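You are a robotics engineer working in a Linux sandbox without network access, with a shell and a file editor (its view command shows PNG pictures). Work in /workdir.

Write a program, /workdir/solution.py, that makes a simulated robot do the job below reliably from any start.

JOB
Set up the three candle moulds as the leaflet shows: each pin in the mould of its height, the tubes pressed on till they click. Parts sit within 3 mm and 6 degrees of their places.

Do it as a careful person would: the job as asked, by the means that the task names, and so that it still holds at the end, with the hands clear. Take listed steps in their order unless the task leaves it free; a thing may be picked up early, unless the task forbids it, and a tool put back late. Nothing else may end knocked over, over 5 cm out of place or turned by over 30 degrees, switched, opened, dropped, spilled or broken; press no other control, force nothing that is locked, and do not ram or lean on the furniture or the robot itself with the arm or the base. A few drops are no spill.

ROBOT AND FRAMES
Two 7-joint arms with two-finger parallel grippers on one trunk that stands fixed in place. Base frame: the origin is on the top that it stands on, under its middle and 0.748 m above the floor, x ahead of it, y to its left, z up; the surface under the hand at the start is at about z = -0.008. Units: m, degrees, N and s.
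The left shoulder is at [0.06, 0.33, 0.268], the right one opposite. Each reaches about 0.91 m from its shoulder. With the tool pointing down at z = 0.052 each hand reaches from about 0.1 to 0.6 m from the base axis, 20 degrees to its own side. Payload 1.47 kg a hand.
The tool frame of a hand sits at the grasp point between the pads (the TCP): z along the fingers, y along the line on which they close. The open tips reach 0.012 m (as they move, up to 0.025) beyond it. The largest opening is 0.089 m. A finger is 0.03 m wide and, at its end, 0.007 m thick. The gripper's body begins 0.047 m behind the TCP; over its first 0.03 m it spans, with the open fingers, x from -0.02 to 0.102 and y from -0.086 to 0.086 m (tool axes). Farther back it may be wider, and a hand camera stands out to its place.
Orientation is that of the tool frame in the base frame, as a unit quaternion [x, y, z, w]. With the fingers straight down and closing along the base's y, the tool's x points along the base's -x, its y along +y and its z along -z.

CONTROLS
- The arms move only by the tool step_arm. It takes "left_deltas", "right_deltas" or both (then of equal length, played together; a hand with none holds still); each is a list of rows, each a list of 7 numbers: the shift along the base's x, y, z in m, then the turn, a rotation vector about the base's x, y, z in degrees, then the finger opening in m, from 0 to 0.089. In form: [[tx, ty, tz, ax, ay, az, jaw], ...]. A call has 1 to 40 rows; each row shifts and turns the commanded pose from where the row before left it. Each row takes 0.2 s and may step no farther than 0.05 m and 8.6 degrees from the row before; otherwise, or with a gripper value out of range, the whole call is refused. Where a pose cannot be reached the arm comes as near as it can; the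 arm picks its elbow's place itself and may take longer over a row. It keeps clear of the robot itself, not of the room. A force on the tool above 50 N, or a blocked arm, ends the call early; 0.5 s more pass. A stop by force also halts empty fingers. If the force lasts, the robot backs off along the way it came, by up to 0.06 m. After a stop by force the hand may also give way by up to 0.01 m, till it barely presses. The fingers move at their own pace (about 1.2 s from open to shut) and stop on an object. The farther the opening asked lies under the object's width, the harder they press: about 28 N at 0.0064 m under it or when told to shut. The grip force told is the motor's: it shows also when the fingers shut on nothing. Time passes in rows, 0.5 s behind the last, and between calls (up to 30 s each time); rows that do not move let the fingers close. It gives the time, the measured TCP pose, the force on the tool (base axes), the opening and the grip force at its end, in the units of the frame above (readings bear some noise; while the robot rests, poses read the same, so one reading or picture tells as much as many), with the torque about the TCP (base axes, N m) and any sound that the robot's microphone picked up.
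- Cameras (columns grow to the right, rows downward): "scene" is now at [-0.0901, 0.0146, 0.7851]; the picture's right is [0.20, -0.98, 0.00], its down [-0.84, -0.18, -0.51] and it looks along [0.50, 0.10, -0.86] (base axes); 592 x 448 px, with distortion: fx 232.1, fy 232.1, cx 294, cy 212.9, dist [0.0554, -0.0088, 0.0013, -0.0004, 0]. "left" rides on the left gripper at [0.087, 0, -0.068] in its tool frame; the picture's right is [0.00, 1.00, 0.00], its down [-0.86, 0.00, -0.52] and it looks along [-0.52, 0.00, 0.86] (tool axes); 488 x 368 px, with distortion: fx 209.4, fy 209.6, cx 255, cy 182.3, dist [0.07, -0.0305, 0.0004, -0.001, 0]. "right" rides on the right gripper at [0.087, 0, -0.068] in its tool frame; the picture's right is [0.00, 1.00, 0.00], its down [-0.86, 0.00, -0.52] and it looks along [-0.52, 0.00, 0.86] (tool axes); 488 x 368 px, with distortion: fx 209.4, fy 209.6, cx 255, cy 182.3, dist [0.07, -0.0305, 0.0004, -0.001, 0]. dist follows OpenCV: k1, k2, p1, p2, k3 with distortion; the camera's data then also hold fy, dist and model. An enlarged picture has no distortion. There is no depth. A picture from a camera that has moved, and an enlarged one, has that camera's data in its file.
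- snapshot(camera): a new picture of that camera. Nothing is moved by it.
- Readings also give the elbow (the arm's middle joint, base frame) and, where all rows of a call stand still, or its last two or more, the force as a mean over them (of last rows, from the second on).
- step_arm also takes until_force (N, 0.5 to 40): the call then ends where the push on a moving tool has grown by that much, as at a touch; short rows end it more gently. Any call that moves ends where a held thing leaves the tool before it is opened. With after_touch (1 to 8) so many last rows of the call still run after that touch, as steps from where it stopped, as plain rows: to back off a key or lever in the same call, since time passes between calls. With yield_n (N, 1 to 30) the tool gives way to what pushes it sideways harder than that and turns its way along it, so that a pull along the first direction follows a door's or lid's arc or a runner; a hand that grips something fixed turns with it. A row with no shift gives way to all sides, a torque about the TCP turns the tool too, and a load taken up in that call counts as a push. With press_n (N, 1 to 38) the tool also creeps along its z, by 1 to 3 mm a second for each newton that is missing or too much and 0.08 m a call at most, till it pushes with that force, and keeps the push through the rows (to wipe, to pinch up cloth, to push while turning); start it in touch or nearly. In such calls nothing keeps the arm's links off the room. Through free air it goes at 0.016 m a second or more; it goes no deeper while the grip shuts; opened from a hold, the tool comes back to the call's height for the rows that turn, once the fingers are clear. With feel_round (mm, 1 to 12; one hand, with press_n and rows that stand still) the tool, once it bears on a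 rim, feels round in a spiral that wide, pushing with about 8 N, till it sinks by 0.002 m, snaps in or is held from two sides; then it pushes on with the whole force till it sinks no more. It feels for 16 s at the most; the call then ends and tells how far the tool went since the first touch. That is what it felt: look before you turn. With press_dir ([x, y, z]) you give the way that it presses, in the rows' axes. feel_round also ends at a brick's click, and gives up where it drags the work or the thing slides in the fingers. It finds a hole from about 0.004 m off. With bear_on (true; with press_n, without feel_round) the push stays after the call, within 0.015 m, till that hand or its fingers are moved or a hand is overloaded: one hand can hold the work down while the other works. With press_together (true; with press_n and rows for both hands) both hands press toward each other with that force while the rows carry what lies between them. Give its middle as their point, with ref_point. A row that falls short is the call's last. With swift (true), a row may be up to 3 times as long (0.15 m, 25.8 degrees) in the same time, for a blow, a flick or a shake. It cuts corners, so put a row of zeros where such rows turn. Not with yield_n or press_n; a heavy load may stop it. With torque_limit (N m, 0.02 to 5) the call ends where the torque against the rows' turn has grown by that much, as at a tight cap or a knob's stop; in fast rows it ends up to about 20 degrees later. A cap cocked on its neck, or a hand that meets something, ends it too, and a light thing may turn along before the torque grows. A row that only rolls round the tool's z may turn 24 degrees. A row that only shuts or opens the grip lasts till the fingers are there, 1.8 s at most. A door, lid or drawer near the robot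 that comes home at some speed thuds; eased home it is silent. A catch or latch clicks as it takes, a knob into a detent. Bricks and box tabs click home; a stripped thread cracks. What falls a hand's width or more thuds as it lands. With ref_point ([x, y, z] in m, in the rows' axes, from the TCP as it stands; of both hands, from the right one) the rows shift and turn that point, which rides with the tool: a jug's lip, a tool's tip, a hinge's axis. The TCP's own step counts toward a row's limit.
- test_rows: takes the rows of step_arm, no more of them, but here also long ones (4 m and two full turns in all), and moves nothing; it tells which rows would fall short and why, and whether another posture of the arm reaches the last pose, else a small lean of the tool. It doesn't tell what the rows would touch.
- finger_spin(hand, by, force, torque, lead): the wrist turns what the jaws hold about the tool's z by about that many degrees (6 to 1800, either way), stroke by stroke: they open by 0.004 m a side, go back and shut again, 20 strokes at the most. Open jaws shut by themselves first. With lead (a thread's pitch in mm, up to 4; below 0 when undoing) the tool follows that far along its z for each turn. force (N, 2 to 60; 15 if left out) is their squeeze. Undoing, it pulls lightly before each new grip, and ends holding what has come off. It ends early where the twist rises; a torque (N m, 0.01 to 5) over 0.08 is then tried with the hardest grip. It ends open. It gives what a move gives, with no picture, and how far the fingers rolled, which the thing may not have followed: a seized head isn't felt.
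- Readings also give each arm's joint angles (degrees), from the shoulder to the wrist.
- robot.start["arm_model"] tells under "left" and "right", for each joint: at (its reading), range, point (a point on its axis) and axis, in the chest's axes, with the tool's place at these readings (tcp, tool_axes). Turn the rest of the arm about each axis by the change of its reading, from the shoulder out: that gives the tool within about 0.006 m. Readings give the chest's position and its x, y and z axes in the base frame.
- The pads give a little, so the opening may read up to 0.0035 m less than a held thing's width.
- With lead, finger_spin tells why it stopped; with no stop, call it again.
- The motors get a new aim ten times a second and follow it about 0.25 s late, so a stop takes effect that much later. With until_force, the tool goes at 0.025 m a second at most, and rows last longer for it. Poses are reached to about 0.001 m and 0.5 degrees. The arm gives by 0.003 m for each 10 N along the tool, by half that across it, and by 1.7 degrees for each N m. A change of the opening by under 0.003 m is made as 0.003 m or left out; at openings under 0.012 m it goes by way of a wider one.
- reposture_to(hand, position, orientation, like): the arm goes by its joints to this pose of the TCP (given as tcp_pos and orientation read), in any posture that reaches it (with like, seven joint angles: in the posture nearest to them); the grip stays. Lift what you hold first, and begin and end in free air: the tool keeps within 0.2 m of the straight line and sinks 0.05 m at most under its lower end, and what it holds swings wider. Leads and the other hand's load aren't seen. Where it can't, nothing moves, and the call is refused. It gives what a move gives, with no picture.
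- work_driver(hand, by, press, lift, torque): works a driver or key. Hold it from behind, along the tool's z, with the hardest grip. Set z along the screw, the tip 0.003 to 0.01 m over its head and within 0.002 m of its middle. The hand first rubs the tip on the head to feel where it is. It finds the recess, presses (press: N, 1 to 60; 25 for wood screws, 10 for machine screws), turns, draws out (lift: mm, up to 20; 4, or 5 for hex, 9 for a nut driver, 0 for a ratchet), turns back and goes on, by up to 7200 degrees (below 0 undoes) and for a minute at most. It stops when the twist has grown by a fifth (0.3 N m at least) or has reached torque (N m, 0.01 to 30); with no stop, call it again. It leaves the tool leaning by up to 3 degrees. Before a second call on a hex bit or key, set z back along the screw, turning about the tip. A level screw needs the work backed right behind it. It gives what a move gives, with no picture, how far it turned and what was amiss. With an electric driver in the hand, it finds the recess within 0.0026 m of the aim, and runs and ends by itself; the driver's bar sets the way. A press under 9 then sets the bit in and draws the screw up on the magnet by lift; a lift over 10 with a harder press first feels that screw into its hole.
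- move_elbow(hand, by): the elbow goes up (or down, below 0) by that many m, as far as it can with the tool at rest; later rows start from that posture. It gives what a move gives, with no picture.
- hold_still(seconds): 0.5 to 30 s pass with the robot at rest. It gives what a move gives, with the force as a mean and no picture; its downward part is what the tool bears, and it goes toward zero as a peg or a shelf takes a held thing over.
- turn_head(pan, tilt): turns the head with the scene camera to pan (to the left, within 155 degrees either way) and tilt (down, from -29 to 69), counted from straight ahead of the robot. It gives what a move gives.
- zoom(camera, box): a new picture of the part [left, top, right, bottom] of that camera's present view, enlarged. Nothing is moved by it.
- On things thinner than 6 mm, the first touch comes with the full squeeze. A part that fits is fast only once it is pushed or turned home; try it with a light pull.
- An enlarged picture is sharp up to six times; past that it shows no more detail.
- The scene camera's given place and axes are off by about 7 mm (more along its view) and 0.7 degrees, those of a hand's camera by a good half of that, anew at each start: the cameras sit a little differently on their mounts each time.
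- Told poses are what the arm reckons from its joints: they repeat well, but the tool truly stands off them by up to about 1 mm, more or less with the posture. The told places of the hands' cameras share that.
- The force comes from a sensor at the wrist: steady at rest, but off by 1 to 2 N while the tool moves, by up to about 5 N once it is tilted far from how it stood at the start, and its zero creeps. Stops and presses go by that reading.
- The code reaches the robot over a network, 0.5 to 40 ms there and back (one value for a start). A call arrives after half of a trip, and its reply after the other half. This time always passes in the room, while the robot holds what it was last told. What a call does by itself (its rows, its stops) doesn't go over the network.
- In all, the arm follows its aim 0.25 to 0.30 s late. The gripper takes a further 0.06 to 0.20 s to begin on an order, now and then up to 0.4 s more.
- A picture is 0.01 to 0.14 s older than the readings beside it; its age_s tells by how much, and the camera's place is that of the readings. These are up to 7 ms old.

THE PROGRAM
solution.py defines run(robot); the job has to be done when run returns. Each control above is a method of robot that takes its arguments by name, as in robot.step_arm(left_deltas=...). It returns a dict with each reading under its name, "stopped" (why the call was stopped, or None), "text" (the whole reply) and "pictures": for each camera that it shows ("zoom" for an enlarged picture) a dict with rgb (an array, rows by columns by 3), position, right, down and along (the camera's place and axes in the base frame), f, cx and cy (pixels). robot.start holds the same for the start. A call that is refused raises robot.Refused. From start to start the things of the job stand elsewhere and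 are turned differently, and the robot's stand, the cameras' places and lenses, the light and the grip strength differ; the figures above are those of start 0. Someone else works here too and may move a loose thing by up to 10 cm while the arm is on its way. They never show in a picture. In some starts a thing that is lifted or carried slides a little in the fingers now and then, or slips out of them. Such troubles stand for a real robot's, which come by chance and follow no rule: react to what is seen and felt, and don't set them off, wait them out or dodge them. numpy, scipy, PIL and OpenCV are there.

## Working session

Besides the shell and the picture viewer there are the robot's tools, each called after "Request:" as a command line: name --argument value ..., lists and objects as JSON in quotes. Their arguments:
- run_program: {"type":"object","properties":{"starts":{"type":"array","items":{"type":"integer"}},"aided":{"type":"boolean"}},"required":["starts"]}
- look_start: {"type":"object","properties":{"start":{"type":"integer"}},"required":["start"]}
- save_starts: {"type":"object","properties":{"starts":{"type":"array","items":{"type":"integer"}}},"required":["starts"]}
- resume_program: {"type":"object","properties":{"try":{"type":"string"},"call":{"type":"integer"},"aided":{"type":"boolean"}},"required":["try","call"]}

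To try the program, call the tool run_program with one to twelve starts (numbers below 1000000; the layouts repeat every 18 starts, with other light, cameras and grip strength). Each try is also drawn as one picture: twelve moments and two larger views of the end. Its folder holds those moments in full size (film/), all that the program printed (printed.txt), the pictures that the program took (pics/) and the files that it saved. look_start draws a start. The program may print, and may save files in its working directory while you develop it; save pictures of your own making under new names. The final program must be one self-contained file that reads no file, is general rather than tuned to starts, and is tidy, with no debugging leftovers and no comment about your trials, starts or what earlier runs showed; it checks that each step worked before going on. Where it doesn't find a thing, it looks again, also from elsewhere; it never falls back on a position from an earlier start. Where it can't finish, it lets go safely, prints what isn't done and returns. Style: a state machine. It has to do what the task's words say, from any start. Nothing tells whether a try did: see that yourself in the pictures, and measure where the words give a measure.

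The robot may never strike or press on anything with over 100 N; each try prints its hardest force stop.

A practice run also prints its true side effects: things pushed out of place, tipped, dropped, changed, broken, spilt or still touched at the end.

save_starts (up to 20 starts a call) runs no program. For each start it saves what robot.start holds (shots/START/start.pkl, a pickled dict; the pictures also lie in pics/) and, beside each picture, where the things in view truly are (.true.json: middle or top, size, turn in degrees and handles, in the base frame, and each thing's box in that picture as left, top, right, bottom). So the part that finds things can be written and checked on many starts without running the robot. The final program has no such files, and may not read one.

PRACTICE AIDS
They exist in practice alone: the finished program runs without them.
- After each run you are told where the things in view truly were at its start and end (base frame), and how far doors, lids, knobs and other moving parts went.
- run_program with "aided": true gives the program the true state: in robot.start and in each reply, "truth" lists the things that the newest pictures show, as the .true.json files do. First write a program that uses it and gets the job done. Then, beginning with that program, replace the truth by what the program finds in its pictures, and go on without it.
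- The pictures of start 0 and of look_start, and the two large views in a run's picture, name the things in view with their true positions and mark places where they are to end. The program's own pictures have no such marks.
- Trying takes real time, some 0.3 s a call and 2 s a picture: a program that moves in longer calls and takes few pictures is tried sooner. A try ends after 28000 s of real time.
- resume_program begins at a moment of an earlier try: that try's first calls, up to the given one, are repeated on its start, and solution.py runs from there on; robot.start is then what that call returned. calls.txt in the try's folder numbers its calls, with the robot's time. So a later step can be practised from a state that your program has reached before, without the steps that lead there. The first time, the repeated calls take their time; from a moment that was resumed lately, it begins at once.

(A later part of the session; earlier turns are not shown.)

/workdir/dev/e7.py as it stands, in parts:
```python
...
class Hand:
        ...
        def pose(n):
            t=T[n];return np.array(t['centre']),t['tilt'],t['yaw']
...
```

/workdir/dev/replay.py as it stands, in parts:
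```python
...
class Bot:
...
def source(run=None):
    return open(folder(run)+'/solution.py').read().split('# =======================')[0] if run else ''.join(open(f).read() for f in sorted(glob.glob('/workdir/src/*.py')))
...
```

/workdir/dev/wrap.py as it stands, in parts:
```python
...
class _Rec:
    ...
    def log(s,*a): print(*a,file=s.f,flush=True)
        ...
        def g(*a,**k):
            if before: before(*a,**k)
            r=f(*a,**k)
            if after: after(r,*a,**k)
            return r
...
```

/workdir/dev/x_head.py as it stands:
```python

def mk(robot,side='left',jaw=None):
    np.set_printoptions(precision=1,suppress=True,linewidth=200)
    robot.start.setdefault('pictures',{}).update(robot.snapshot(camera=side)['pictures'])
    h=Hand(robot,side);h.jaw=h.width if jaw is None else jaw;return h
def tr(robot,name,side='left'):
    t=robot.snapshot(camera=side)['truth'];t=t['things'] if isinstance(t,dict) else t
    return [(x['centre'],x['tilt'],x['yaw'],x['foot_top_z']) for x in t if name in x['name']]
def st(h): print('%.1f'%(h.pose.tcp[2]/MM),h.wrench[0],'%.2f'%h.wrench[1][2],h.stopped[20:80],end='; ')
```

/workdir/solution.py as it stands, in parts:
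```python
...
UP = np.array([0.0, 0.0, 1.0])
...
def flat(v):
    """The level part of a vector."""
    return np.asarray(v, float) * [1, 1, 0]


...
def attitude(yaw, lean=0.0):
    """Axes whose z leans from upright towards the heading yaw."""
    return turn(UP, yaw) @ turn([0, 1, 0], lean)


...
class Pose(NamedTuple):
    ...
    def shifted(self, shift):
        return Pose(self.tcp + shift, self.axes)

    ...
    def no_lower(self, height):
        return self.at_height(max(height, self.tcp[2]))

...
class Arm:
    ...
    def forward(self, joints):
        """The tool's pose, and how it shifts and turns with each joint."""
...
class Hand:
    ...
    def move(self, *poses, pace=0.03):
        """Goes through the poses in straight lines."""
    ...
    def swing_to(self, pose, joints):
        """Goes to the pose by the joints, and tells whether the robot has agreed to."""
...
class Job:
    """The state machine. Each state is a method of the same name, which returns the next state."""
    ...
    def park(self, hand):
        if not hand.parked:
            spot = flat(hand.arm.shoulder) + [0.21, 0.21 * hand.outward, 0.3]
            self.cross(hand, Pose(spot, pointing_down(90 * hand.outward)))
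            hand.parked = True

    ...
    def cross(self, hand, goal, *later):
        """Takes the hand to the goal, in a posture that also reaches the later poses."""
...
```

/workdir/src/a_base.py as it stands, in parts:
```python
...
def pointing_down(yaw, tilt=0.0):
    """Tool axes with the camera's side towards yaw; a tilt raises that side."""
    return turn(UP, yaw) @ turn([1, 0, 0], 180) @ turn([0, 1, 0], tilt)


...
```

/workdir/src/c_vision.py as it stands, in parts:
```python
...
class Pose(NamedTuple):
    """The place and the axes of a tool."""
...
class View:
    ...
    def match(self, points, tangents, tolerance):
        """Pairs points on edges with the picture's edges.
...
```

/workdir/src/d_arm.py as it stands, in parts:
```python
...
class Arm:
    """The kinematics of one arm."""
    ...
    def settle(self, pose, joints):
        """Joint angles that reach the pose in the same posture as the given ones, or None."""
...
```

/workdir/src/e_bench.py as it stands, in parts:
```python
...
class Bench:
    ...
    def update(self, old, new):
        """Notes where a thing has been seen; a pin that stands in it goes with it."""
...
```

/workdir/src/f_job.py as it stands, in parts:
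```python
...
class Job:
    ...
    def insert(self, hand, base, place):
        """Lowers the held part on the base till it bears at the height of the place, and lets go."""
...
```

View /tmp/m.png

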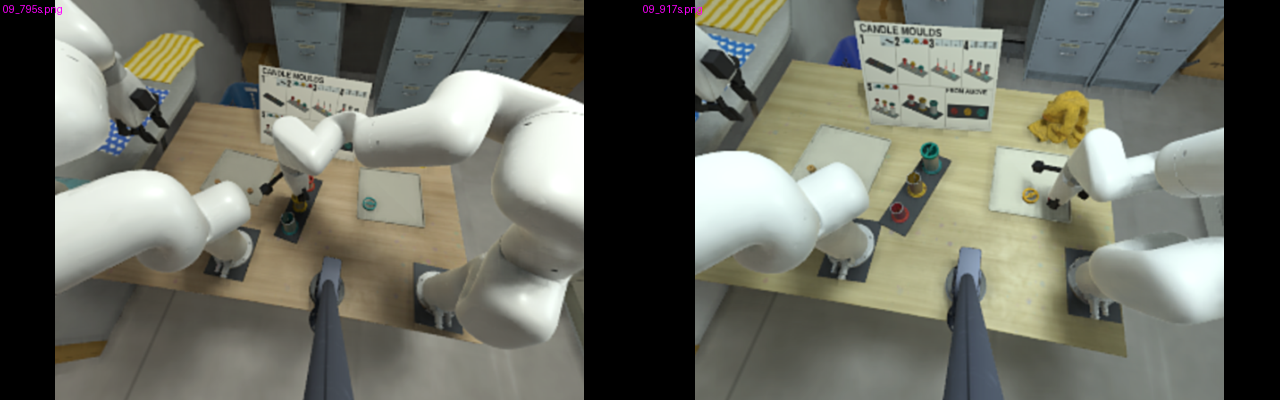

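```bash
cd /workdir && cat > /tmp/t2.py <<'E'
import sys;sys.path.insert(0,'dev')
from replay import *
G={};exec(source(),G);globals().update(G)
b=Bot('030_start83',0);A=Arm(b.start,'left')
for spot,yaw,q in (([0.27,0.54,.3],90,[-45,-36,0,137,0,79,45]),([0.04,0.58,.3],0,[-95,-36,0,137,0,79,-90]),([0.27,0.54,.3],0,[-135,20,90,130,0,60,0]),([0.27,0.54,.3],0,[-150,20,110,130,0,60,0]),([0.27,0.54,.3],0,[-160,30,130,130,0,60,0]),([0.35,0.5,.3],0,[-135,20,120,130,0,60,0])):
    j=A.settle(Pose(np.array(spot),pointing_down(yaw)),np.radians(q));print(None if j is None else np.degrees(j))
E
python3 /tmp/t2.py
```

```text
[-45. -36.   0. 137.  -0.  79.  45.]
[-94.5 -46.   -0.  142.6  -0.   83.4 -94.5]
[-161.9   54.3  139.2  134.5  -32.1   91.6   -9.7]
None
None
[-158.6   38.3  141.3  130.3  -23.    82.1   -7.4]
```

```bash
cd /workdir && cat src/*.py dev/x_head.py > solution.py && cat >> solution.py <<'E'

import re
def run(robot):
    np.set_printoptions(precision=1,suppress=True,linewidth=200)
    j=Job(robot);L,R=j.hands;f=open('log.txt','w')
    j.bench.back=0.45
    for hand in j.hands: hand.move(hand.pose.no_lower(0.33).shifted([-0.02, 0, 0]))
    j.park(R);j.park(L)
    j.cross(R,Pose(np.array([.3,.0,.25]),pointing_down(50)))
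    S=flat(L.arm.shoulder)
    for q in (None,[-45,0,0,112,0,68,0],[-90,10,45,118,0,66,0],[-135,15,90,118,0,66,0],[-150,30,115,125,-20,75,0]):
        if q:
            q=np.radians(q);p=L.arm.forward(q)[0];print('park',L.swing_to(p,q),p.tcp*1000,np.degrees(L.joints),file=f)
        for z in (.1,.22):
          for bearing in (-50,):
            out=[]
            for yaw in (-90,-50,-10,40,90,130,170):
                d=attitude(bearing)[:,0]
                a=Pose(S+.33*d+UP*z,pointing_down(yaw))
                rows=[[*map(float,np.r_[a.tcp-R.pose.tcp,0,0,yaw-50]),.05],[*map(float,-.3*d),0,0,0,.05]]
                r=robot.test_rows(right_deltas=rows)
                if yaw==-90 and z==.1 and q is None: print({k:v for k,v in r.items() if k!='pictures'},file=f)
                m=re.findall(r'row (\d): ([^;]*); short by ([\d.]+)',r['text'])
                out.append(f"{yaw}:"+','.join(f"{int(30+1000*float(c))}{'' if 'other arm' in b else b}" for a_,b,c in m))
            print(z,bearing,*out,file=f,flush=True)
E
```

```text
(no output)
```

Request:
run_program --starts '[83]' --aided true

```text
start 83: the program ran to its end; ended at 22 s after 79 calls; force stops 0; side effects: none; picture: runs/031_start83/film.png
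truly, at the start (base frame, m): mould plate middle [0.254, 0.184, 0.006], turned -19.0 degrees; small mould plug middle [0.375, 0.44, 0.013], turned -97.0 degrees; short wick pin middle [0.261, 0.382, 0.036], turned -97.0 degrees; small centring cap middle [0.28, -0.238, 0.009], turned -91.0 degrees; medium mould plug middle [0.366, 0.36, 0.013], turned -97.0 degrees; medium wick pin middle [0.277, 0.524, 0.044], turned -97.0 degrees; medium centring cap middle [0.282, -0.162, 0.009], turned -91.0 degrees; large mould plug middle [0.385, 0.519, 0.013], turned -97.0 degrees; long wick pin middle [0.266, 0.452, 0.051], turned -97.0 degrees; large centring cap middle [0.284, -0.086, 0.009], turned -91.0 degrees; small mould tube middle [0.446, -0.32, 0.015], turned -67.0 degrees; medium mould tube middle [0.388, -0.088, 0.035], turned -91.0 degrees; large mould tube middle [0.386, -0.165, 0.043], turned -91.0 degrees; leaflet middle [0.594, 0.194, 0.131], turned -86.0 degrees; tube tray middle [0.334, -0.163, 0.004], turned -91.0 degrees; yellow t-shirt middle [0.58, -0.26, 0.032], its own corners (two of the hem, then the upper outer ends) [[0.483, -0.29, 0.001], [0.575, -0.295, -0.001], [0.647, -0.334, 0.002], [0.548, -0.164, -0.001]], the middle of its top edge [0.676, -0.222, 0.009], 23% lying open
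truly, at the end (base frame, m): mould plate middle [0.254, 0.184, 0.006], turned -19.0 degrees; small mould plug middle [0.375, 0.44, 0.013], turned -97.0 degrees; short wick pin middle [0.261, 0.382, 0.036], turned -97.0 degrees; small centring cap middle [0.28, -0.238, 0.009], turned -91.0 degrees; medium mould plug middle [0.366, 0.36, 0.013], turned -97.0 degrees; medium wick pin middle [0.277, 0.524, 0.044], turned -97.0 degrees; medium centring cap middle [0.282, -0.162, 0.009], turned -91.0 degrees; large mould plug middle [0.385, 0.519, 0.013], turned -97.0 degrees; long wick pin middle [0.266, 0.452, 0.051], turned -97.0 degrees; large centring cap middle [0.284, -0.086, 0.009], turned -91.0 degrees; small mould tube middle [0.446, -0.32, 0.015], turned -67.0 degrees; medium mould tube middle [0.388, -0.088, 0.035], turned -91.0 degrees; large mould tube middle [0.386, -0.165, 0.043], turned -91.0 degrees; plug tray middle [0.329, 0.445, 0.008], turned -97.0 degrees; tube tray middle [0.334, -0.163, 0.004], turned -91.0 degrees; creased cotton square middle [0.473, 0.907, 0.138], its own corners [[0.298, 1.06, 0.14], [0.287, 0.794, 0.138], [0.631, 0.769, 0.141], [0.642, 1.035, 0.139]], 100% lying open
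```

```bash
cd /workdir && cut -c1-1200 $(ls -d runs/* | tail -1)/log.txt
```

```text
{'stopped': None, 'text': 'right hand would fall short: row 2 (row 2: the arm would meet the other arm; short by 0.15 m and 0.0 degrees; no clear posture reaches the last pose from here)', 'right hand would fall short': 'row 2 (row 2: the arm would meet the other arm; short by 0.15 m and 0.0 degrees; no clear posture reaches the last pose from here)', 'truth': [{'name': 'mould plate', 'centre': [0.254, 0.184, 0.006], 'size': [0.286, 0.092, 0.016], 'yaw': -19.0, 'tilt': 0, 'foot_top_z': [-0.002, 0.014]}, {'name': 'small mould plug', 'centre': [0.375, 0.44, 0.013], 'size': [0.041, 0.041, 0.021], 'yaw': -97.0, 'tilt': 0, 'foot_top_z': [0.002, 0.024]}, {'name': 'short wick pin', 'centre': [0.261, 0.382, 0.036], 'size': [0.004, 0.004, 0.068], 'yaw': -97.0, 'tilt': 2, 'foot_top_z': [0.002, 0.07]}, {'name': 'small centring cap', 'centre': [0.28, -0.238, 0.009], 'size': [0.043, 0.043, 0.014], 'yaw': -91.0, 'tilt': 0, 'foot_top_z': [0.002, 0.016]}, {'name': 'medium mould plug', 'centre': [0.366, 0.36, 0.013], 'size': [0.047, 0.047, 0.021], 'yaw': -97.0, 'tilt': 0, 'foot_top_z': [0.002, 0.024]}, {'name': 'medium wick pin', 'centre': [0.277, 0.524, 0.044], 'size': [0.004, 0.004, 0.083], 'yaw'
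0.1 -50 -90:180 -50:180 -10:180 40:192 90:180 130:180 170:180
0.22 -50 -90:189 -50:200 -10:197 40:228 90:194 130:253 170:216
park True [395.7 665.9 257.7] [-43.3  -0.1  -1.6 112.1  -0.1  67.9   0. ]
0.1 -50 -90:178 -50:178 -10:178 40:191 90:178 130:178 170:178
0.22 -50 -90:194 -50:199 -10:183 40:227 90:202 130:250 170:189
park True [377.9 634.4 162.6] [-85.8   9.4  40.5 117.9   1.   66.2  -0.7]
0.1 -50 -90:127 -50:127 -10:146 40:153the arm would meet the robot's body 90:133the arm would meet the robot's body 130:175 170:130
0.22 -50 -90:141 -50:138 -10:172 40:172 90:200 130:186 170:172
park True [387.3 638.8 218.8] [-135.2   14.4   90.   118.     0.6   66.1   -0.5]
0.1 -50 -90:119 -50:125 -10:122the arm would meet the robot's body 40:153the arm would meet the robot's body 90:133the arm would meet the robot's body 130:177 170:122the arm would meet the robot's body
0.22 -50 -90:117 -50:121 -10:118 40:158 90:139 130:171 170:138
park True [349.  588.9 237.3] [-151.    29.3  115.7  125.2  -19.5   74.6   -0.4]
0.1 -50 -90:119 -50:124 -10:122the arm would meet the robot's body 40:153the arm would meet the robot's body 90:133the arm would meet the robot's body 130:177 170:122the arm would meet the robot's body
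0.22 -50 -90:119 -50:124 -10:119 40:161 90:127 130:174 170:136
```

```bash
cd /workdir; grep -H PRINT runs/030*/log.txt | grep -v "fell short" | sed 's/runs.030_start//; s/.log.txt:PRINT//' | cut -c1-150; dev/L 030_start93 105 146
```

```text
83 Setback in PICK: the large pin is not where it was.
83 Not done: small cap.
84 Not done: small plug, medium plug, large plug, small pin, medium pin, large pin, small tube, medium tube, large tube, small cap, medium cap, large 
85 All three moulds are set up.
86 Setback in PICK: the fingers did not get round the medium plug.
86 Setback in PICK: the medium plug is not where it was.
86 All three moulds are set up.
87 Setback in PICK: the small tube slipped out of the right hand.
87 All three moulds are set up.
88 Setback in PICK: the small pin is not where it was.
88 All three moulds are set up.
89 All three moulds are set up.
90 Setback in SURVEY: the views of the plate disagree.
90 Not done: large cap.
93 Setback in HAND_OVER: the right hand did not get hold of the large plug.
93 Setback in PICK: the large plug is not where it was.
93 Setback in PICK: the left hand does not reach [0.2 0.3 0.2].
93 Setback in PICK: this is not the medium pin.
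93 Setback in PICK: this is not the medium pin.
93 Setback in PICK: the medium pin slipped out of the left hand.
93 Not done: small cap.
94 All three moulds are set up.
95 Setback in PICK: the medium pin slipped out of the left hand.
95 All three moulds are set up.
96 All three moulds are set up.
 #105 210.7 l step [193.7 167.4 45.3] yaw -135 F [0.0 0.2 0.5] w 25.1/16 
 #106 213.2 l step [194. 167.5 43.1] yaw -135 F [-1.9 1.6 4.8] w 24.7/15 
 #107 215.7 l step [193.2 167.2 40.6] yaw -135 F [0.0 1.0 4.3] w 25.1/16 
 #108 218.2 l step [194. 166.5 39.3] yaw -135 F [-1.5 1.4 13.7] w 25.5/17 
 #109 219.0 l step [194. 166.5 39.3] yaw -135 F [0.0 0.0 0.3] w 25.5/16 
 release -5.2 high
 #110 220.1 l step [194. 166.6 39.2] yaw -135 F [-0.4 0.1 0.3] w 41.0/0 
 #111 221.4 l step [193.9 166.7 84.3] yaw -135 F [0.0 0.6 -0.1] w 41.0/0 
== VERIFY ('plug' 0) t 221.4 cpu 41
 #112 222.3 l step [193.9 166.7 84.2] yaw -135 F [-0.2 0.4 -0.1] w 50.2/0 
 #113 223.6 l step [194.1 166.9 73.8] yaw -135 F [-0.3 0.4 0.2] w 50.2/0 
 #115 229.7 l repo [194.1 167.4 73.5] yaw -35 [133 -17 -71 152 152 -37 -130] F [-0.1 0.3 0.2] w 50.2/0 
 study small plug [194.2 167.4 18.5] tilt 0.4 sc 0.81 err [0.2 0.4 0.5] ttilt 0
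== PICK ('plug' 2) t 229.7 cpu 43
 grasp cost 3.17 spare 16
 #117 234.3 l repo [248.1 176. 252.4] yaw 34 [56 -22 -1 135 165 -62 -85] F [-0.4 0.2 -0.3] w 50.2/0 
 #118 236.3 l repo [353.2 -54.5 333.5] yaw 31 [53 -22 3 135 160 0 -79] F [1.1 -0.1 -1.8] w 50.2/0 
 #119 240.3 l repo [370.4 -113.3 470.9] yaw 31 [54 -22 1 135 3 0 77] F [1.1 -0.3 -1.4] w 50.2/0 
 #120 242.4 l repo [279.1 17.5 257.4] yaw 25 [52 -22 3 135 1 62 79] F [0.0 0.5 -0.2] w 50.2/0 
 #121 244.8 l repo [371.9 449.6 131.1] yaw 55 [-20 -18 0 152 0 45 34] F [-0.3 0.4 0.3] w 50.2/0 
 #122 246.0 l step [371.9 449.5 131. ] yaw 55 F [-0.2 0.4 0.4] w 66.1/0 
 sight large plug [372.8 449.8 -1.6] tilt 173.0 sc 0.49 err [0.8 2.8 -13.6] ttilt 0 moved [0.8 0.6 0.1]
 sight small stand [261. 382.2 9.3] tilt 0.0 sc 0.39 moved [0.9 0. -0. ]
 sight small stand [268.5 450.7 9.8] tilt 0.0 sc 0.45 moved [0.3 0.3 -0. ]
 grasp cost 3.24 spare 16
 #124 248.7 l repo [372.3 449.9 65.5] yaw 135 [-25 -7 4 156 2 31 113] F [0.1 0.3 0.5] w 66.1/0 
 sight large plug [371.8 448.5 -1.6] tilt 173.1 sc 0.64 err [-0.2 1.5 -13.6] ttilt 0 moved [-1. -1.3 0. ]
 sight large plug [372. 447.7 -1.3] tilt 173.9 sc 0.56 err [-0. 0.7 -13.3] ttilt 0 moved [0.2 -0.8 0.2]
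 grasp cost 3.14 spare 16
 #126 252.9 l step? [372.4 447.4 22.2] yaw 135 F [-0.4 0.6 0.4] w 66.1/0 
 #127 254.8 l step [373.1 447.7 24.4] yaw 135 F [-0.4 0.0 5.5] w 46.7/15 
 #128 256.1 l step [371.9 447.4 52.5] yaw 135 F [-0.1 0.3 -0.2] w 46.7/14 
== HAND_OVER ('plug' 2) t 256.1 cpu 45
 load large plug [376.2 443.2 25.1] tilt 153.3 sc 0.73 err [4.2 -4.8 -14.9] ttilt 0 in tool [-1.4 0.1 17.9] [-26. -0.2]
 #130 257.3 r step [269.8 -539.7 300. ] yaw -90 F [0.2 0.7 -0.2] w 70.7/0 
 #131 258.5 l step [372.4 447.4 102.3] yaw 135 F [-0.2 0.6 0.1] w 46.7/15 
 #132 261.5 l repo [329.3 -60.5 177. ] yaw 89 [25 0 10 151 115 62 27] F [0.9 -0.3 -2.1] w 46.7/15 
 #133 264.3 r repo [329.5 -218.6 208.6] yaw -0 [-20 -11 -6 156 60 92 -58] F [-0.4 0.6 -0.4] w 70.7/0 
 #134 265.2 r step [329.2 -179.2 198.7] yaw 0 F [-0.3 0.6 -0.5] w 70.7/0 
 #135 266.3 l hold [329.9 -60.1 178.1] yaw 89 F [1.0 -0.2 -2.0] w 46.7/14 
 load large plug [330.2 -87.7 175.1] tilt 75.0 sc 0.28 err [0.2 -14.7 0.1] ttilt 77 in tool [1.6 -1. 18.3] [-27.1 7.4]
 #137 267.3 r step [337.9 -144.3 191.2] yaw 7 F [-0.4 0.4 -0.4] w 70.7/0 
 #138 268.3 l hold [330. -60. 177.9] yaw 89 F [0.9 -0.3 -1.9] w 46.7/15 
 load large plug [330.3 -87.6 174.8] tilt 75.1 sc 0.28 err [0.3 -14.6 -0.2] ttilt 77 in tool [1.6 -1. 18.3] [-27.1 7.4]
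 #140 271.6 r step? [333.4 -110.5 180.6] yaw 7 F [-0.5 0.7 -0.5] w 70.7/0 
 #141 272.9 r step [334.2 -110.1 184. ] yaw 7 F [-2.8 0.9 10.7] w 33.8/6 
 #142 275.5 r step [334.3 -110.1 187.8] yaw 8 F [-0.3 0.7 -0.4] w 56.2/0 
 #143 276.9 r step [346.9 -217.1 202.4] yaw 6 F [-0.3 0.7 -0.6] w 56.2/0 
PRINT Setback in HAND_OVER: the right hand did not get hold of the large plug.
== LET_GO ('plug' 2) t 276.9 cpu 45
 #144 279.8 r repo [270. -540.4 300.1] yaw -90 [-45 -36 0 137 0 79 45] F [0.0 0.8 -0.4] w 56.2/0 
 #145 283.0 l repo [369.9 451.3 117.5] yaw 120 [-22 -16 0 154 0 43 99] F [-0.4 0.4 -0.2] w 46.7/15 
 #146 283.7 l step [369.4 449.8 92.8] yaw 120 F [-0.5 1.2 -0.4] w 46.7/14 
```

```bash
cd /workdir && dev/L 030_start93 50 72 | grep -v "stand\|#"; grep -n "large plug" runs/030_start93/log.txt | head -12 | cut -c1-170
```

```text
 cand small tube [295.1 -286.3 17. ] tilt 90.2 sc 0.50 err [0.1 -0.3 -1. ] ttilt 90 new
 cand medium tube [341.4 -145.7 32.3] tilt 0.7 sc 0.57 err [0.4 0.3 -1.7] ttilt 0 new
 cand large tube [334.3 -227.8 39. ] tilt 1.0 sc 0.53 err [0.3 0.2 -2. ] ttilt 0 new
 cand small cap [229.5 -302.2 6.7] tilt 3.1 sc 0.57 err [0.5 -0.2 -1.3] ttilt 0 spinerr -0.3 new
 cand medium cap [236.4 -219.9 7.2] tilt 0.8 sc 0.62 err [0.4 0.1 -0.8] ttilt 0 spinerr 0.4 new
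 cand large cap [243.3 -137.6 7.2] tilt 0.8 sc 0.61 err [0.3 0.4 -0.8] ttilt 0 spinerr 0.2 new
 pin medium pin [267.9 449.5 41.9] tilt 2.9 sc 0.57 err [-0.1 0.5 -0.1] ttilt 2
 pin large pin [261.8 381.7 48.8] tilt 1.5 sc 0.71 err [-0.2 0.7 -0.2] ttilt 1
 pin small pin [253.1 314.8 33.5] tilt 2.5 sc 0.40 err [0.1 0.8 -0.5] ttilt 3
 cand small plug [364.2 371.8 11.5] tilt 0.6 sc 0.55 err [0.2 0.8 -0.5] ttilt 0 new
 cand medium plug [356.2 295.2 11.1] tilt 0.7 sc 0.56 err [0.2 1.2 -0.9] ttilt 0 new
 cand large plug [372.5 449. -1.7] tilt 172.8 sc 0.64 err [0.5 2. -13.7] ttilt 0 new
 cand small pin [253.1 314.8 33.5] tilt 2.5 sc 0.40 err [0.1 0.8 -0.5] ttilt 3 new
 cand medium pin [267.9 449.5 41.9] tilt 2.9 sc 0.57 err [-0.1 0.5 -0.1] ttilt 2 new
 cand large pin [261.8 381.7 48.8] tilt 1.5 sc 0.71 err [-0.2 0.7 -0.2] ttilt 1 new
== PICK ('plug' 1) t 115.0 cpu 34
 grasp cost 1.44 spare 16
 sight medium plug [355.8 294.9 11.4] tilt 0.6 sc 0.70 err [-0.2 0.9 -0.6] ttilt 0 moved [-0.4 -0.2 0.2]
 sight small plug [363.7 371.7 11.7] tilt 0.7 sc 0.63 err [-0.3 0.7 -0.3] ttilt 0 moved [-0.5 -0.2 0.2]
 grasp cost 1.43 spare 16
 sight medium plug [355.6 294.8 11.8] tilt 0.4 sc 0.78 err [-0.4 0.8 -0.2] ttilt 0 moved [-0.2 -0.1 0.4]
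 sight medium plug [355.7 294.8 11.9] tilt 0.7 sc 0.78 err [-0.3 0.8 -0.1] ttilt 0 moved [0.1 0. 0.1]
 grasp cost 1.42 spare 16
== MOUNT ('plug' 1) t 142.4 cpu 36
 load medium plug [255.1 100.8 52.7] tilt 0.3 sc 0.61 err [0.1 0.8 -0.3] ttilt 0 in tool [-0.4 0.1 36.2] [0.1 -0. ]
 sight medium ring [253.5 100.1 10.4] tilt 0.0 sc 0.82 moved [-0.8 0.2 0. ]
 load medium plug [253.8 99.9 31. ] tilt 0.3 sc 0.60 err [0.8 0.9 -1. ] ttilt 1 in tool [-0.3 0.1 36.6] [0.3 0. ]
 sight medium ring [253.3 99.8 10.5] tilt 0.0 sc 0.83 moved [-0.3 -0.4 0. ]
76:    cand large plug [372.5 449.   -1.7] tilt 172.8 sc 0.64 err [  0.5   2.  -13.7] ttilt 0 new
132:    sight large plug [372.  449.1  -1.6] tilt 173.0 sc 0.64 err [  0.    2.1 -13.6] ttilt 0 moved [-0.5  0.1  0.1]
183:    sight large plug [372.8 449.8  -1.6] tilt 173.0 sc 0.49 err [  0.8   2.8 -13.6] ttilt 0 moved [0.8 0.6 0.1]
189:    sight large plug [371.8 448.5  -1.6] tilt 173.1 sc 0.64 err [ -0.2   1.5 -13.6] ttilt 0 moved [-1.  -1.3  0. ]
190:    sight large plug [372.  447.7  -1.3] tilt 173.9 sc 0.56 err [ -0.    0.7 -13.3] ttilt 0 moved [ 0.2 -0.8  0.2]
197:    load large plug [376.2 443.2  25.1] tilt 153.3 sc 0.73 err [  4.2  -4.8 -14.9] ttilt 0 in tool [-1.4  0.1 17.9] [-26.   -0.2]
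205:    load large plug [330.2 -87.7 175.1] tilt 75.0 sc 0.28 err [  0.2 -14.7   0.1] ttilt 77 in tool [ 1.6 -1.  18.3] [-27.1   7.4]
209:    load large plug [330.3 -87.6 174.8] tilt 75.1 sc 0.28 err [  0.3 -14.6  -0.2] ttilt 77 in tool [ 1.6 -1.  18.3] [-27.1   7.4]
214:PRINT Setback in HAND_OVER: the right hand did not get hold of the large plug.
229:    sight large plug [371.4 445.9  -2.7] tilt 150.7 sc 0.49 err [  1.4  -4.1 -14.7] ttilt 0 moved [-1.3 -1.6  0.1]
234:    sight large plug NOT SEEN moved 
235:PRINT Setback in PICK: the large plug is not where it was.
```

```bash
cd /workdir && dev/L 030_start93 186 262 150 | grep -v "sight small stand \[\|repo"
```

```text
 #186 357.2 l step [313.3 30.7 40.5] yaw 180 F [1.4 1.3 6.3] w 36.5/13 
 #187 359.7 l step [313.1 31.5 38.4] yaw 179 F [0.6 1.2 5.2] w 36.5/14 
 #188 362.2 l step [313.7 30.7 38.4] yaw 179 F [-0.7 1.7 11.6] w 36.5/14 
 #189 363.0 l step [313.6 30.8 38.4] yaw 180 F [2.6 0.9 0.5] w 36.5/14 
 release -6.3 high
 #190 364.1 l step [313.2 30.5 38.8] yaw 180 F [-0.1 0.4 0.2] w 52.8/0 
 #191 365.4 l step [312.7 30.8 83.6] yaw 180 F [-0.1 0.5 0.2] w 52.8/0 
== VERIFY ('plug' 2) t 365.4 cpu 57
 #192 366.6 l step [315.6 30.8 71.9] yaw 180 F [0.3 0.6 0.4] w 52.8/0 
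 study large plug [313.2 31.3 17.9] tilt 1.1 sc 0.80 err [-0.8 0.3 -0.1] ttilt 0
== PICK ('pin' 0) t 369.5 cpu 59
 grasp cost 0.90 spare 20
PRINT Setback in PICK: the left hand does not reach [0.2 0.3 0.2].
== LET_GO ('pin' 0) t 369.5 cpu 60
== PICK ('pin' 1) t 369.5 cpu 60
 grasp cost 0.99 spare 20
 #197 376.6 l step [269.1 450.9 196.6] yaw -95 F [-0.2 0.9 0.2] w 60.0/0 
 grasp cost 0.99 spare 20
 pin small pin [266.5 449.8 34. ] tilt 5.4 sc 0.52
 pin medium pin [268.4 449.2 41.5] tilt 2.9 sc 0.47 err [-0.6 0.2 -0.5] ttilt 3
PRINT Setback in PICK: this is not the medium pin.
== LET_GO ('pin' 1) t 379.2 cpu 62
== PICK ('pin' 2) t 379.2 cpu 62
 grasp cost 0.83 spare 20
 grasp cost 0.83 spare 20
 pin large pin [263. 379.8 49.1] tilt 4.5 sc 0.70 err [-1. -0.2 0.1] ttilt 4
 grasp cost 1.37 spare 20
 #205 388.9 l step [260.9 381.9 145.5] yaw -15 F [-0.2 0.7 0.1] w 23.9/0 
 #206 392.8 l step? [260.5 382.7 101.2] yaw -15 F [-0.5 0.6 0.1] w 23.9/0 
 #207 394.2 l step [260.4 382.7 101.2] yaw -15 F [-0.5 0.5 0.2] w 4.2/26 
 #208 395.5 l step [260.8 382.8 132. ] yaw -15 F [-0.2 0.6 0.0] w 4.2/25 
== MOUNT ('pin' 2) t 395.5 cpu 64
 load large pin [313.9 31.8 106. ] tilt 0.0 sc 0.70 err [-3.1 1.8 0. ] ttilt 4 in tool [0. 0. 99.3] [0.2 -0. ]
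 sight large plug [313.5 31.4 18.1] tilt 0.9 sc 0.59 err [-0.5 0.4 0.1] ttilt 0 moved [0.3 0.1 0.1]
 #211 399.7 l step? [313.7 31.3 134.1] yaw -15 F [-0.2 0.9 0.6] w 4.2/26 
 load large pin [314. 31.3 82.1] tilt 0.1 sc 0.70 err [-4. 1.3 0.1] ttilt 4 in tool [0. 0. 99.3] [0.2 -0. ]
 sight large plug [313.4 31.3 18.2] tilt 0.6 sc 0.64 err [-0.6 0.3 0.2] ttilt 0 moved [-0.1 -0. 0.1]
 #213 402.9 l step? [313.2 31. 117. ] yaw -15 F [-0.5 0.8 0.6] w 4.2/26 TOUCH 
 release 3.3 high
 #214 404.1 l step [313.2 31. 116.9] yaw -15 F [-0.4 0.6 -0.1] w 20.1/0 
 #215 405.4 l step [312.6 31.3 162.4] yaw -15 F [-0.4 0.5 0.4] w 20.1/0 
== VERIFY ('pin' 2) t 405.4 cpu 64
 #216 406.7 l step [312.8 31.4 161.1] yaw -15 F [-0.4 0.5 0.2] w 50.2/0 
 #217 407.9 l step [313.7 30.6 162.8] yaw -15 F [-0.4 0.5 0.1] w 50.2/0 
 pin large pin [315.3 29.6 61.8] tilt 3.6 sc 0.75 err [0.3 0.6 -0.2] ttilt 3
== PICK ('pin' 1) t 410.7 cpu 66
 grasp cost 1.04 spare 20
 #226 430.0 l step [253.5 313.4 195. ] yaw -95 F [-0.5 0.5 0.4] w 60.0/0 
 grasp cost 1.04 spare 20
 #229 437.4 l step [253.8 315.1 130.3] yaw -15 F [-0.1 0.8 0.4] w 60.0/0 
 pin small pin [253.9 314. 33.9] tilt 0.3 sc 0.58 err [-0.1 1. -0.1] ttilt 0
PRINT Setback in PICK: this is not the medium pin.
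== LET_GO ('pin' 1) t 437.4 cpu 69
== PICK ('pin' 0) t 437.4 cpu 69
 grasp cost 0.93 spare 20
 grasp cost 0.93 spare 20
 pin small pin [254. 313.7 33.5] tilt 0.3 sc 0.79 err [0. 0.7 -0.5] ttilt 0
 grasp cost 0.94 spare 20
 #235 447.1 l step [254.5 313.3 115.7] yaw -15 F [-0.3 0.7 0.4] w 23.9/0 
 #236 451.0 l step? [253.5 314.3 70.7] yaw -15 F [-0.2 0.7 0.5] w 23.9/0 
 #237 452.5 l step [253.5 314.3 70.7] yaw -15 F [-0.2 0.6 0.6] w 4.2/26 
 #238 453.9 l step [253.6 314.6 101.8] yaw -15 F [-0.3 0.4 0.7] w 4.2/25 
== MOUNT ('pin' 0) t 453.9 cpu 71
 #239 454.9 l step [253.2 314.6 126. ] yaw -15 F [-0.3 0.6 0.1] w 4.2/25 
 load small pin [194.3 167.4 90.7] tilt 0.0 sc 0.79 err [0.3 0.4 -0.3] ttilt 0 in tool [0.6 -0. 69.7] [0. 0.]
 sight small plug [194.3 167.5 18.1] tilt 0.4 sc 0.65 err [0.3 0.5 0.1] ttilt 0 moved [0.1 0. 0.1]
 #242 458.2 l step? [193.5 168.3 106.1] yaw -15 F [-0.6 0.5 0.1] w 4.2/25 
 load small pin [194. 168.2 68.9] tilt 0.2 sc 0.79 err [0. 0.2 -1.1] ttilt 0 in tool [0.6 -0. 69.7] [0. 0.]
 sight small plug [194.3 167.7 18.3] tilt 0.4 sc 0.70 err [0.3 0.7 0.3] ttilt 0 moved [-0. 0.2 0.1]
 #244 461.8 l step? [193.5 167.5 83.4] yaw -15 F [-0.2 0.5 0.6] w 4.2/25 TOUCH 
 release -0.7 high
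 #245 462.9 l step [193.5 167.5 83.4] yaw -15 F [-0.2 0.4 0.3] w 20.1/0 
 #246 464.1 l step [194.3 167.6 128.9] yaw -15 F [-0.1 0.8 0.0] w 20.1/0 
== VERIFY ('pin' 0) t 464.1 cpu 72
 #247 465.2 l step [194.3 167.6 128.8] yaw -15 F [-0.2 0.7 0.2] w 50.2/0 
 pin small pin [194.4 168.1 47.2] tilt 0.8 sc 0.82 err [-0.6 0.1 0.2] ttilt 1
== PICK ('pin' 1) t 479.8 cpu 74
 grasp cost 1.51 spare 20
 #257 484.4 l step [268. 452. 196.3] yaw 10 F [-0.1 0.3 0.4] w 60.0/0 
 grasp cost 1.51 spare 20
 pin medium pin [268.2 449.4 42.2] tilt 2.9 sc 0.64 err [-0.8 0.4 0.2] ttilt 3
 pin large pin [268.1 449. 49.6] tilt 3.0 sc 0.21
 grasp cost 0.97 spare 20
 #262 492.5 l step [268.5 451. 131.5] yaw -15 F [-0.4 0.5 0.1] w 23.9/0 
```

```bash
cd /workdir && cat > dev/pinstat.py <<'E'
import re,glob,sys,numpy as np
S=dict(small=0,medium=1,large=2);rows=[]
for f in sorted(sum((glob.glob(f'runs/{a}*/log.txt') for a in sys.argv[1:]),[])):
    grp=[];state='';n=0
    def flush():
        if grp and state!='MOUNT':
            t=[g for g in grp if g[3] is not None and g[3]<8]
            rows.append((f[5:16],n,state,t[0][0] if t else None,{g[0]:g[2] for g in grp}))
        grp.clear()
    for l in open(f):
        m=re.match(r'\s+pin (\w+) pin \[([^\]]*)\] tilt [\d.]+ sc ([-\d.]+)(?: err \[([^\]]*)\])?',l)
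        if m:
            p=np.array(m[2].split(),float)
            if grp and np.hypot(*(p-grp[0][1])[:2])>15: flush()
            grp.append((S[m[1]],p,float(m[3]),np.linalg.norm(np.array(m[4].split(),float)) if m[4] else None))
        else:
            flush()
            if l.startswith('=='): state=l.split()[1]
            if l.startswith('  #'): n=int(l.split()[0][1:])
print(len(rows))
for st in('SURVEY','PICK','VERIFY'):
    print(st,np.percentile([r[4][r[3]] for r in rows if r[3] is not None and r[2]==st],[0,2,10,50]))
for r in rows:
    if any(v>.24 for k,v in r[4].items() if k!=r[3]): print(r)
E
python3 dev/pinstat.py 01[6-9] 02 030
```

```text
211
SURVEY [0.2   0.254 0.314 0.47 ]
PICK [0.44  0.47  0.577 0.725]
VERIFY [0.55 0.56 0.63 0.79]
('024_start78', 57, 'SURVEY', 1, {0: 0.34, 1: 0.38})
('028_start79', 279, 'FIND', 2, {0: 0.31, 2: 0.35})
('028_start79', 293, 'FIND', 2, {0: 0.44, 2: 0.36})
('028_start79', 307, 'FIND', 2, {0: 0.37, 2: 0.34})
('028_start79', 335, 'FIND', 2, {0: 0.28, 2: 0.32})
('028_start79', 404, 'FIND', None, {0: 0.87, 1: 0.73})
('028_start82', 57, 'SURVEY', 2, {1: 0.26, 2: 0.45})
('030_start83', 65, 'SURVEY', 1, {0: 0.31, 1: 0.46})
('030_start86', 233, 'PICK', 2, {1: 0.26, 2: 0.47})
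('030_start88', 57, 'SURVEY', 2, {1: 0.26, 2: 0.59})
('030_start88', 215, 'FIND', None, {1: 0.25})
('030_start89', 57, 'SURVEY', 2, {1: 0.28, 2: 0.52})
('030_start90', 78, 'SURVEY', 1, {0: 0.28, 1: 0.32})
('030_start90', 245, 'VERIFY', 2, {0: 0.59, 2: 0.64})
('030_start93', 200, 'PICK', 1, {0: 0.52, 1: 0.47})
('030_start94', 189, 'PICK', 1, {0: 0.39, 1: 0.53})
('030_start95', 178, 'FIND', 1, {0: 0.27, 1: 0.39})
('030_start96', 205, 'PICK', 1, {0: 0.27, 1: 0.55})
```

```bash
cd /workdir && dev/L 030_start86 86 132 150 | grep -v "sight small stand \[\|repo" | head -70
```

```text
 #86 178.2 l step [148.5 80.4 67.5] yaw -55 F [0.1 -0.3 0.6] w 50.0/0 
 study small plug [148.6 82.3 11.9] tilt 1.6 sc 0.70 err [-0.4 0.3 -0.1] ttilt 0
== PICK ('plug' 1) t 178.2 cpu 39
 grasp cost 1.24 spare 16
 #89 184.2 l step [312. 314.7 140.1] yaw 5 F [0.1 -0.1 0.4] w 60.1/0 
 sight medium plug [311.6 315.4 6. ] tilt 0.7 sc 0.58 err [-0.4 0.4 0. ] ttilt 0 moved [-0.1 0.5 0.1]
 grasp cost 1.24 spare 16
 sight medium plug [311.8 315.2 6.2] tilt 0.5 sc 0.77 err [-0.2 0.2 0.2] ttilt 0 moved [0.2 -0.2 0.2]
 sight medium plug [311.8 315.2 6.5] tilt 0.5 sc 0.69 err [-0.2 0.2 0.5] ttilt 0 moved [-0. 0. 0.2]
 grasp cost 1.24 spare 16
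 #93 188.9 l step [311.6 315.1 76. ] yaw -75 F [0.0 0.0 0.4] w 50.0/0 
 #94 192.8 l step? [311.5 315.3 31. ] yaw -75 F [0.1 -0.1 0.4] w 50.0/0 
 #95 194.2 l step [311.5 315.3 31. ] yaw -75 F [0.2 0.0 0.4] w 26.0/0 
 #96 195.3 l step [311.5 315.3 30.9] yaw -75 F [0.1 -0.2 0.4] w 50.0/0 
 #97 196.5 l step [311.5 315.5 91.7] yaw -75 F [-0.1 -0.2 0.2] w 50.0/0 
PRINT Setback in PICK: the fingers did not get round the medium plug.
== LET_GO ('plug' 1) t 196.5 cpu 41
== PICK ('plug' 2) t 196.5 cpu 41
 grasp cost 1.37 spare 16
 #99 201.2 l step [327.7 467.1 139.5] yaw 40 F [0.0 -0.2 0.4] w 60.1/0 
 sight large plug [327.6 466.5 5.8] tilt 1.1 sc 0.59 err [-0.4 -0.5 -0.2] ttilt 0 moved [-0.1 -0.3 0.2]
 grasp cost 1.37 spare 16
 sight large plug [327.8 466.6 6.2] tilt 0.7 sc 0.74 err [-0.2 -0.4 0.2] ttilt 0 moved [0.3 0. 0.3]
 sight large plug [327.8 466.8 6.9] tilt 0.4 sc 0.70 err [-0.2 -0.2 0.9] ttilt 0 moved [-0.1 0.2 0.7]
 grasp cost 1.36 spare 16
 #103 205.6 l step [327.4 466.5 75. ] yaw 120 F [0.2 -0.1 0.4] w 56.1/0 
 #104 209.5 l step? [328.1 466.6 31.3] yaw 120 F [0.0 -0.1 0.5] w 56.1/0 
 #105 211.4 l step [328.1 466.6 31.6] yaw 120 F [-0.2 -0.3 0.8] w 36.7/15 
 #106 212.6 l step [327.2 466.3 60.8] yaw 120 F [0.0 -0.2 -0.1] w 36.7/15 
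== MOUNT ('plug' 2) t 212.6 cpu 43
 #107 214.3 l step [327.4 466. 161.3] yaw 120 F [0.1 -0.1 -0.1] w 36.7/15 
 #109 220.6 l step [327.5 64.3 73.1] yaw -180 F [-0.2 -0.4 0.4] w 36.7/14 
 load large plug [328.2 64.3 46.6] tilt 0.3 sc 0.63 err [0.2 0.3 -0.4] ttilt 0 in tool [-0.7 -0.1 36.9] [-0.2 -0.1]
 sight large ring [327.2 64.6 4.6] tilt 0.0 sc 0.79 moved [0. 0.5 0. ]
 #111 222.5 l step? [326.7 64.6 50.7] yaw -180 F [-0.1 -0.1 0.1] w 36.7/15 
 load large plug [327.8 64. 23.7] tilt 0.6 sc 0.64 err [0.8 0. -1.3] ttilt 1 in tool [-1.1 -0.3 37.4] [0.4 -0. ]
 sight large ring [327.2 64.5 4.6] tilt 0.0 sc 0.83 moved [-0. -0.1 0. ]
 #113 225.1 l step? [327. 64.1 38.6] yaw -180 F [0.8 -1.0 -0.8] w 36.7/15 TOUCH 
 #114 227.6 l step [326.8 64.7 36.8] yaw 180 F [0.4 0.8 3.6] w 36.7/15 
 #115 230.3 l step [327.8 64.5 35.7] yaw 180 F [0.7 0.8 5.8] w 35.9/15 
 #116 232.8 l step [328.4 64.7 34.5] yaw 180 F [1.9 0.5 7.5] w 35.9/15 
 #117 235.4 l step [328.4 63.9 32.5] yaw 180 F [1.2 -1.8 6.8] w 35.9/16 
 #118 238.0 l step [329.2 63.8 32.7] yaw 179 F [-0.3 1.4 12.6] w 35.9/16 
 #119 238.7 l step [328.4 64.5 32.7] yaw 180 F [2.0 -1.6 -1.3] w 35.9/15 
 release -6.4 high
 #120 239.9 l step [328.4 64.6 33.6] yaw 180 F [0.0 0.0 0.4] w 51.7/0 
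 #121 241.2 l step [328.6 64.9 77.8] yaw 180 F [0.1 -0.1 0.3] w 51.7/0 
== VERIFY ('plug' 2) t 241.2 cpu 43
 #122 242.4 l step [329.2 64.1 66.5] yaw 180 F [0.0 0.0 0.4] w 51.7/0 
 study large plug [326.4 64.7 12.5] tilt 0.7 sc 0.83 err [-0.6 -0.3 0.5] ttilt 0
== PICK ('plug' 1) t 245.3 cpu 46
 grasp cost 1.47 spare 16
 #127 251.2 l step [311.4 315.7 140.9] yaw -70 F [0.2 -0.1 0.3] w 59.6/0 
 sight medium plug NOT SEEN moved 
PRINT Setback in PICK: the medium plug is not where it was.
== LET_GO ('plug' 1) t 251.2 cpu 47
== FIND ('plug' 1) t 251.2 cpu 47
 #129 252.4 l step [311.4 315.7 140.9] yaw -70 F [0.2 0.0 0.5] w 88.4/0 
```

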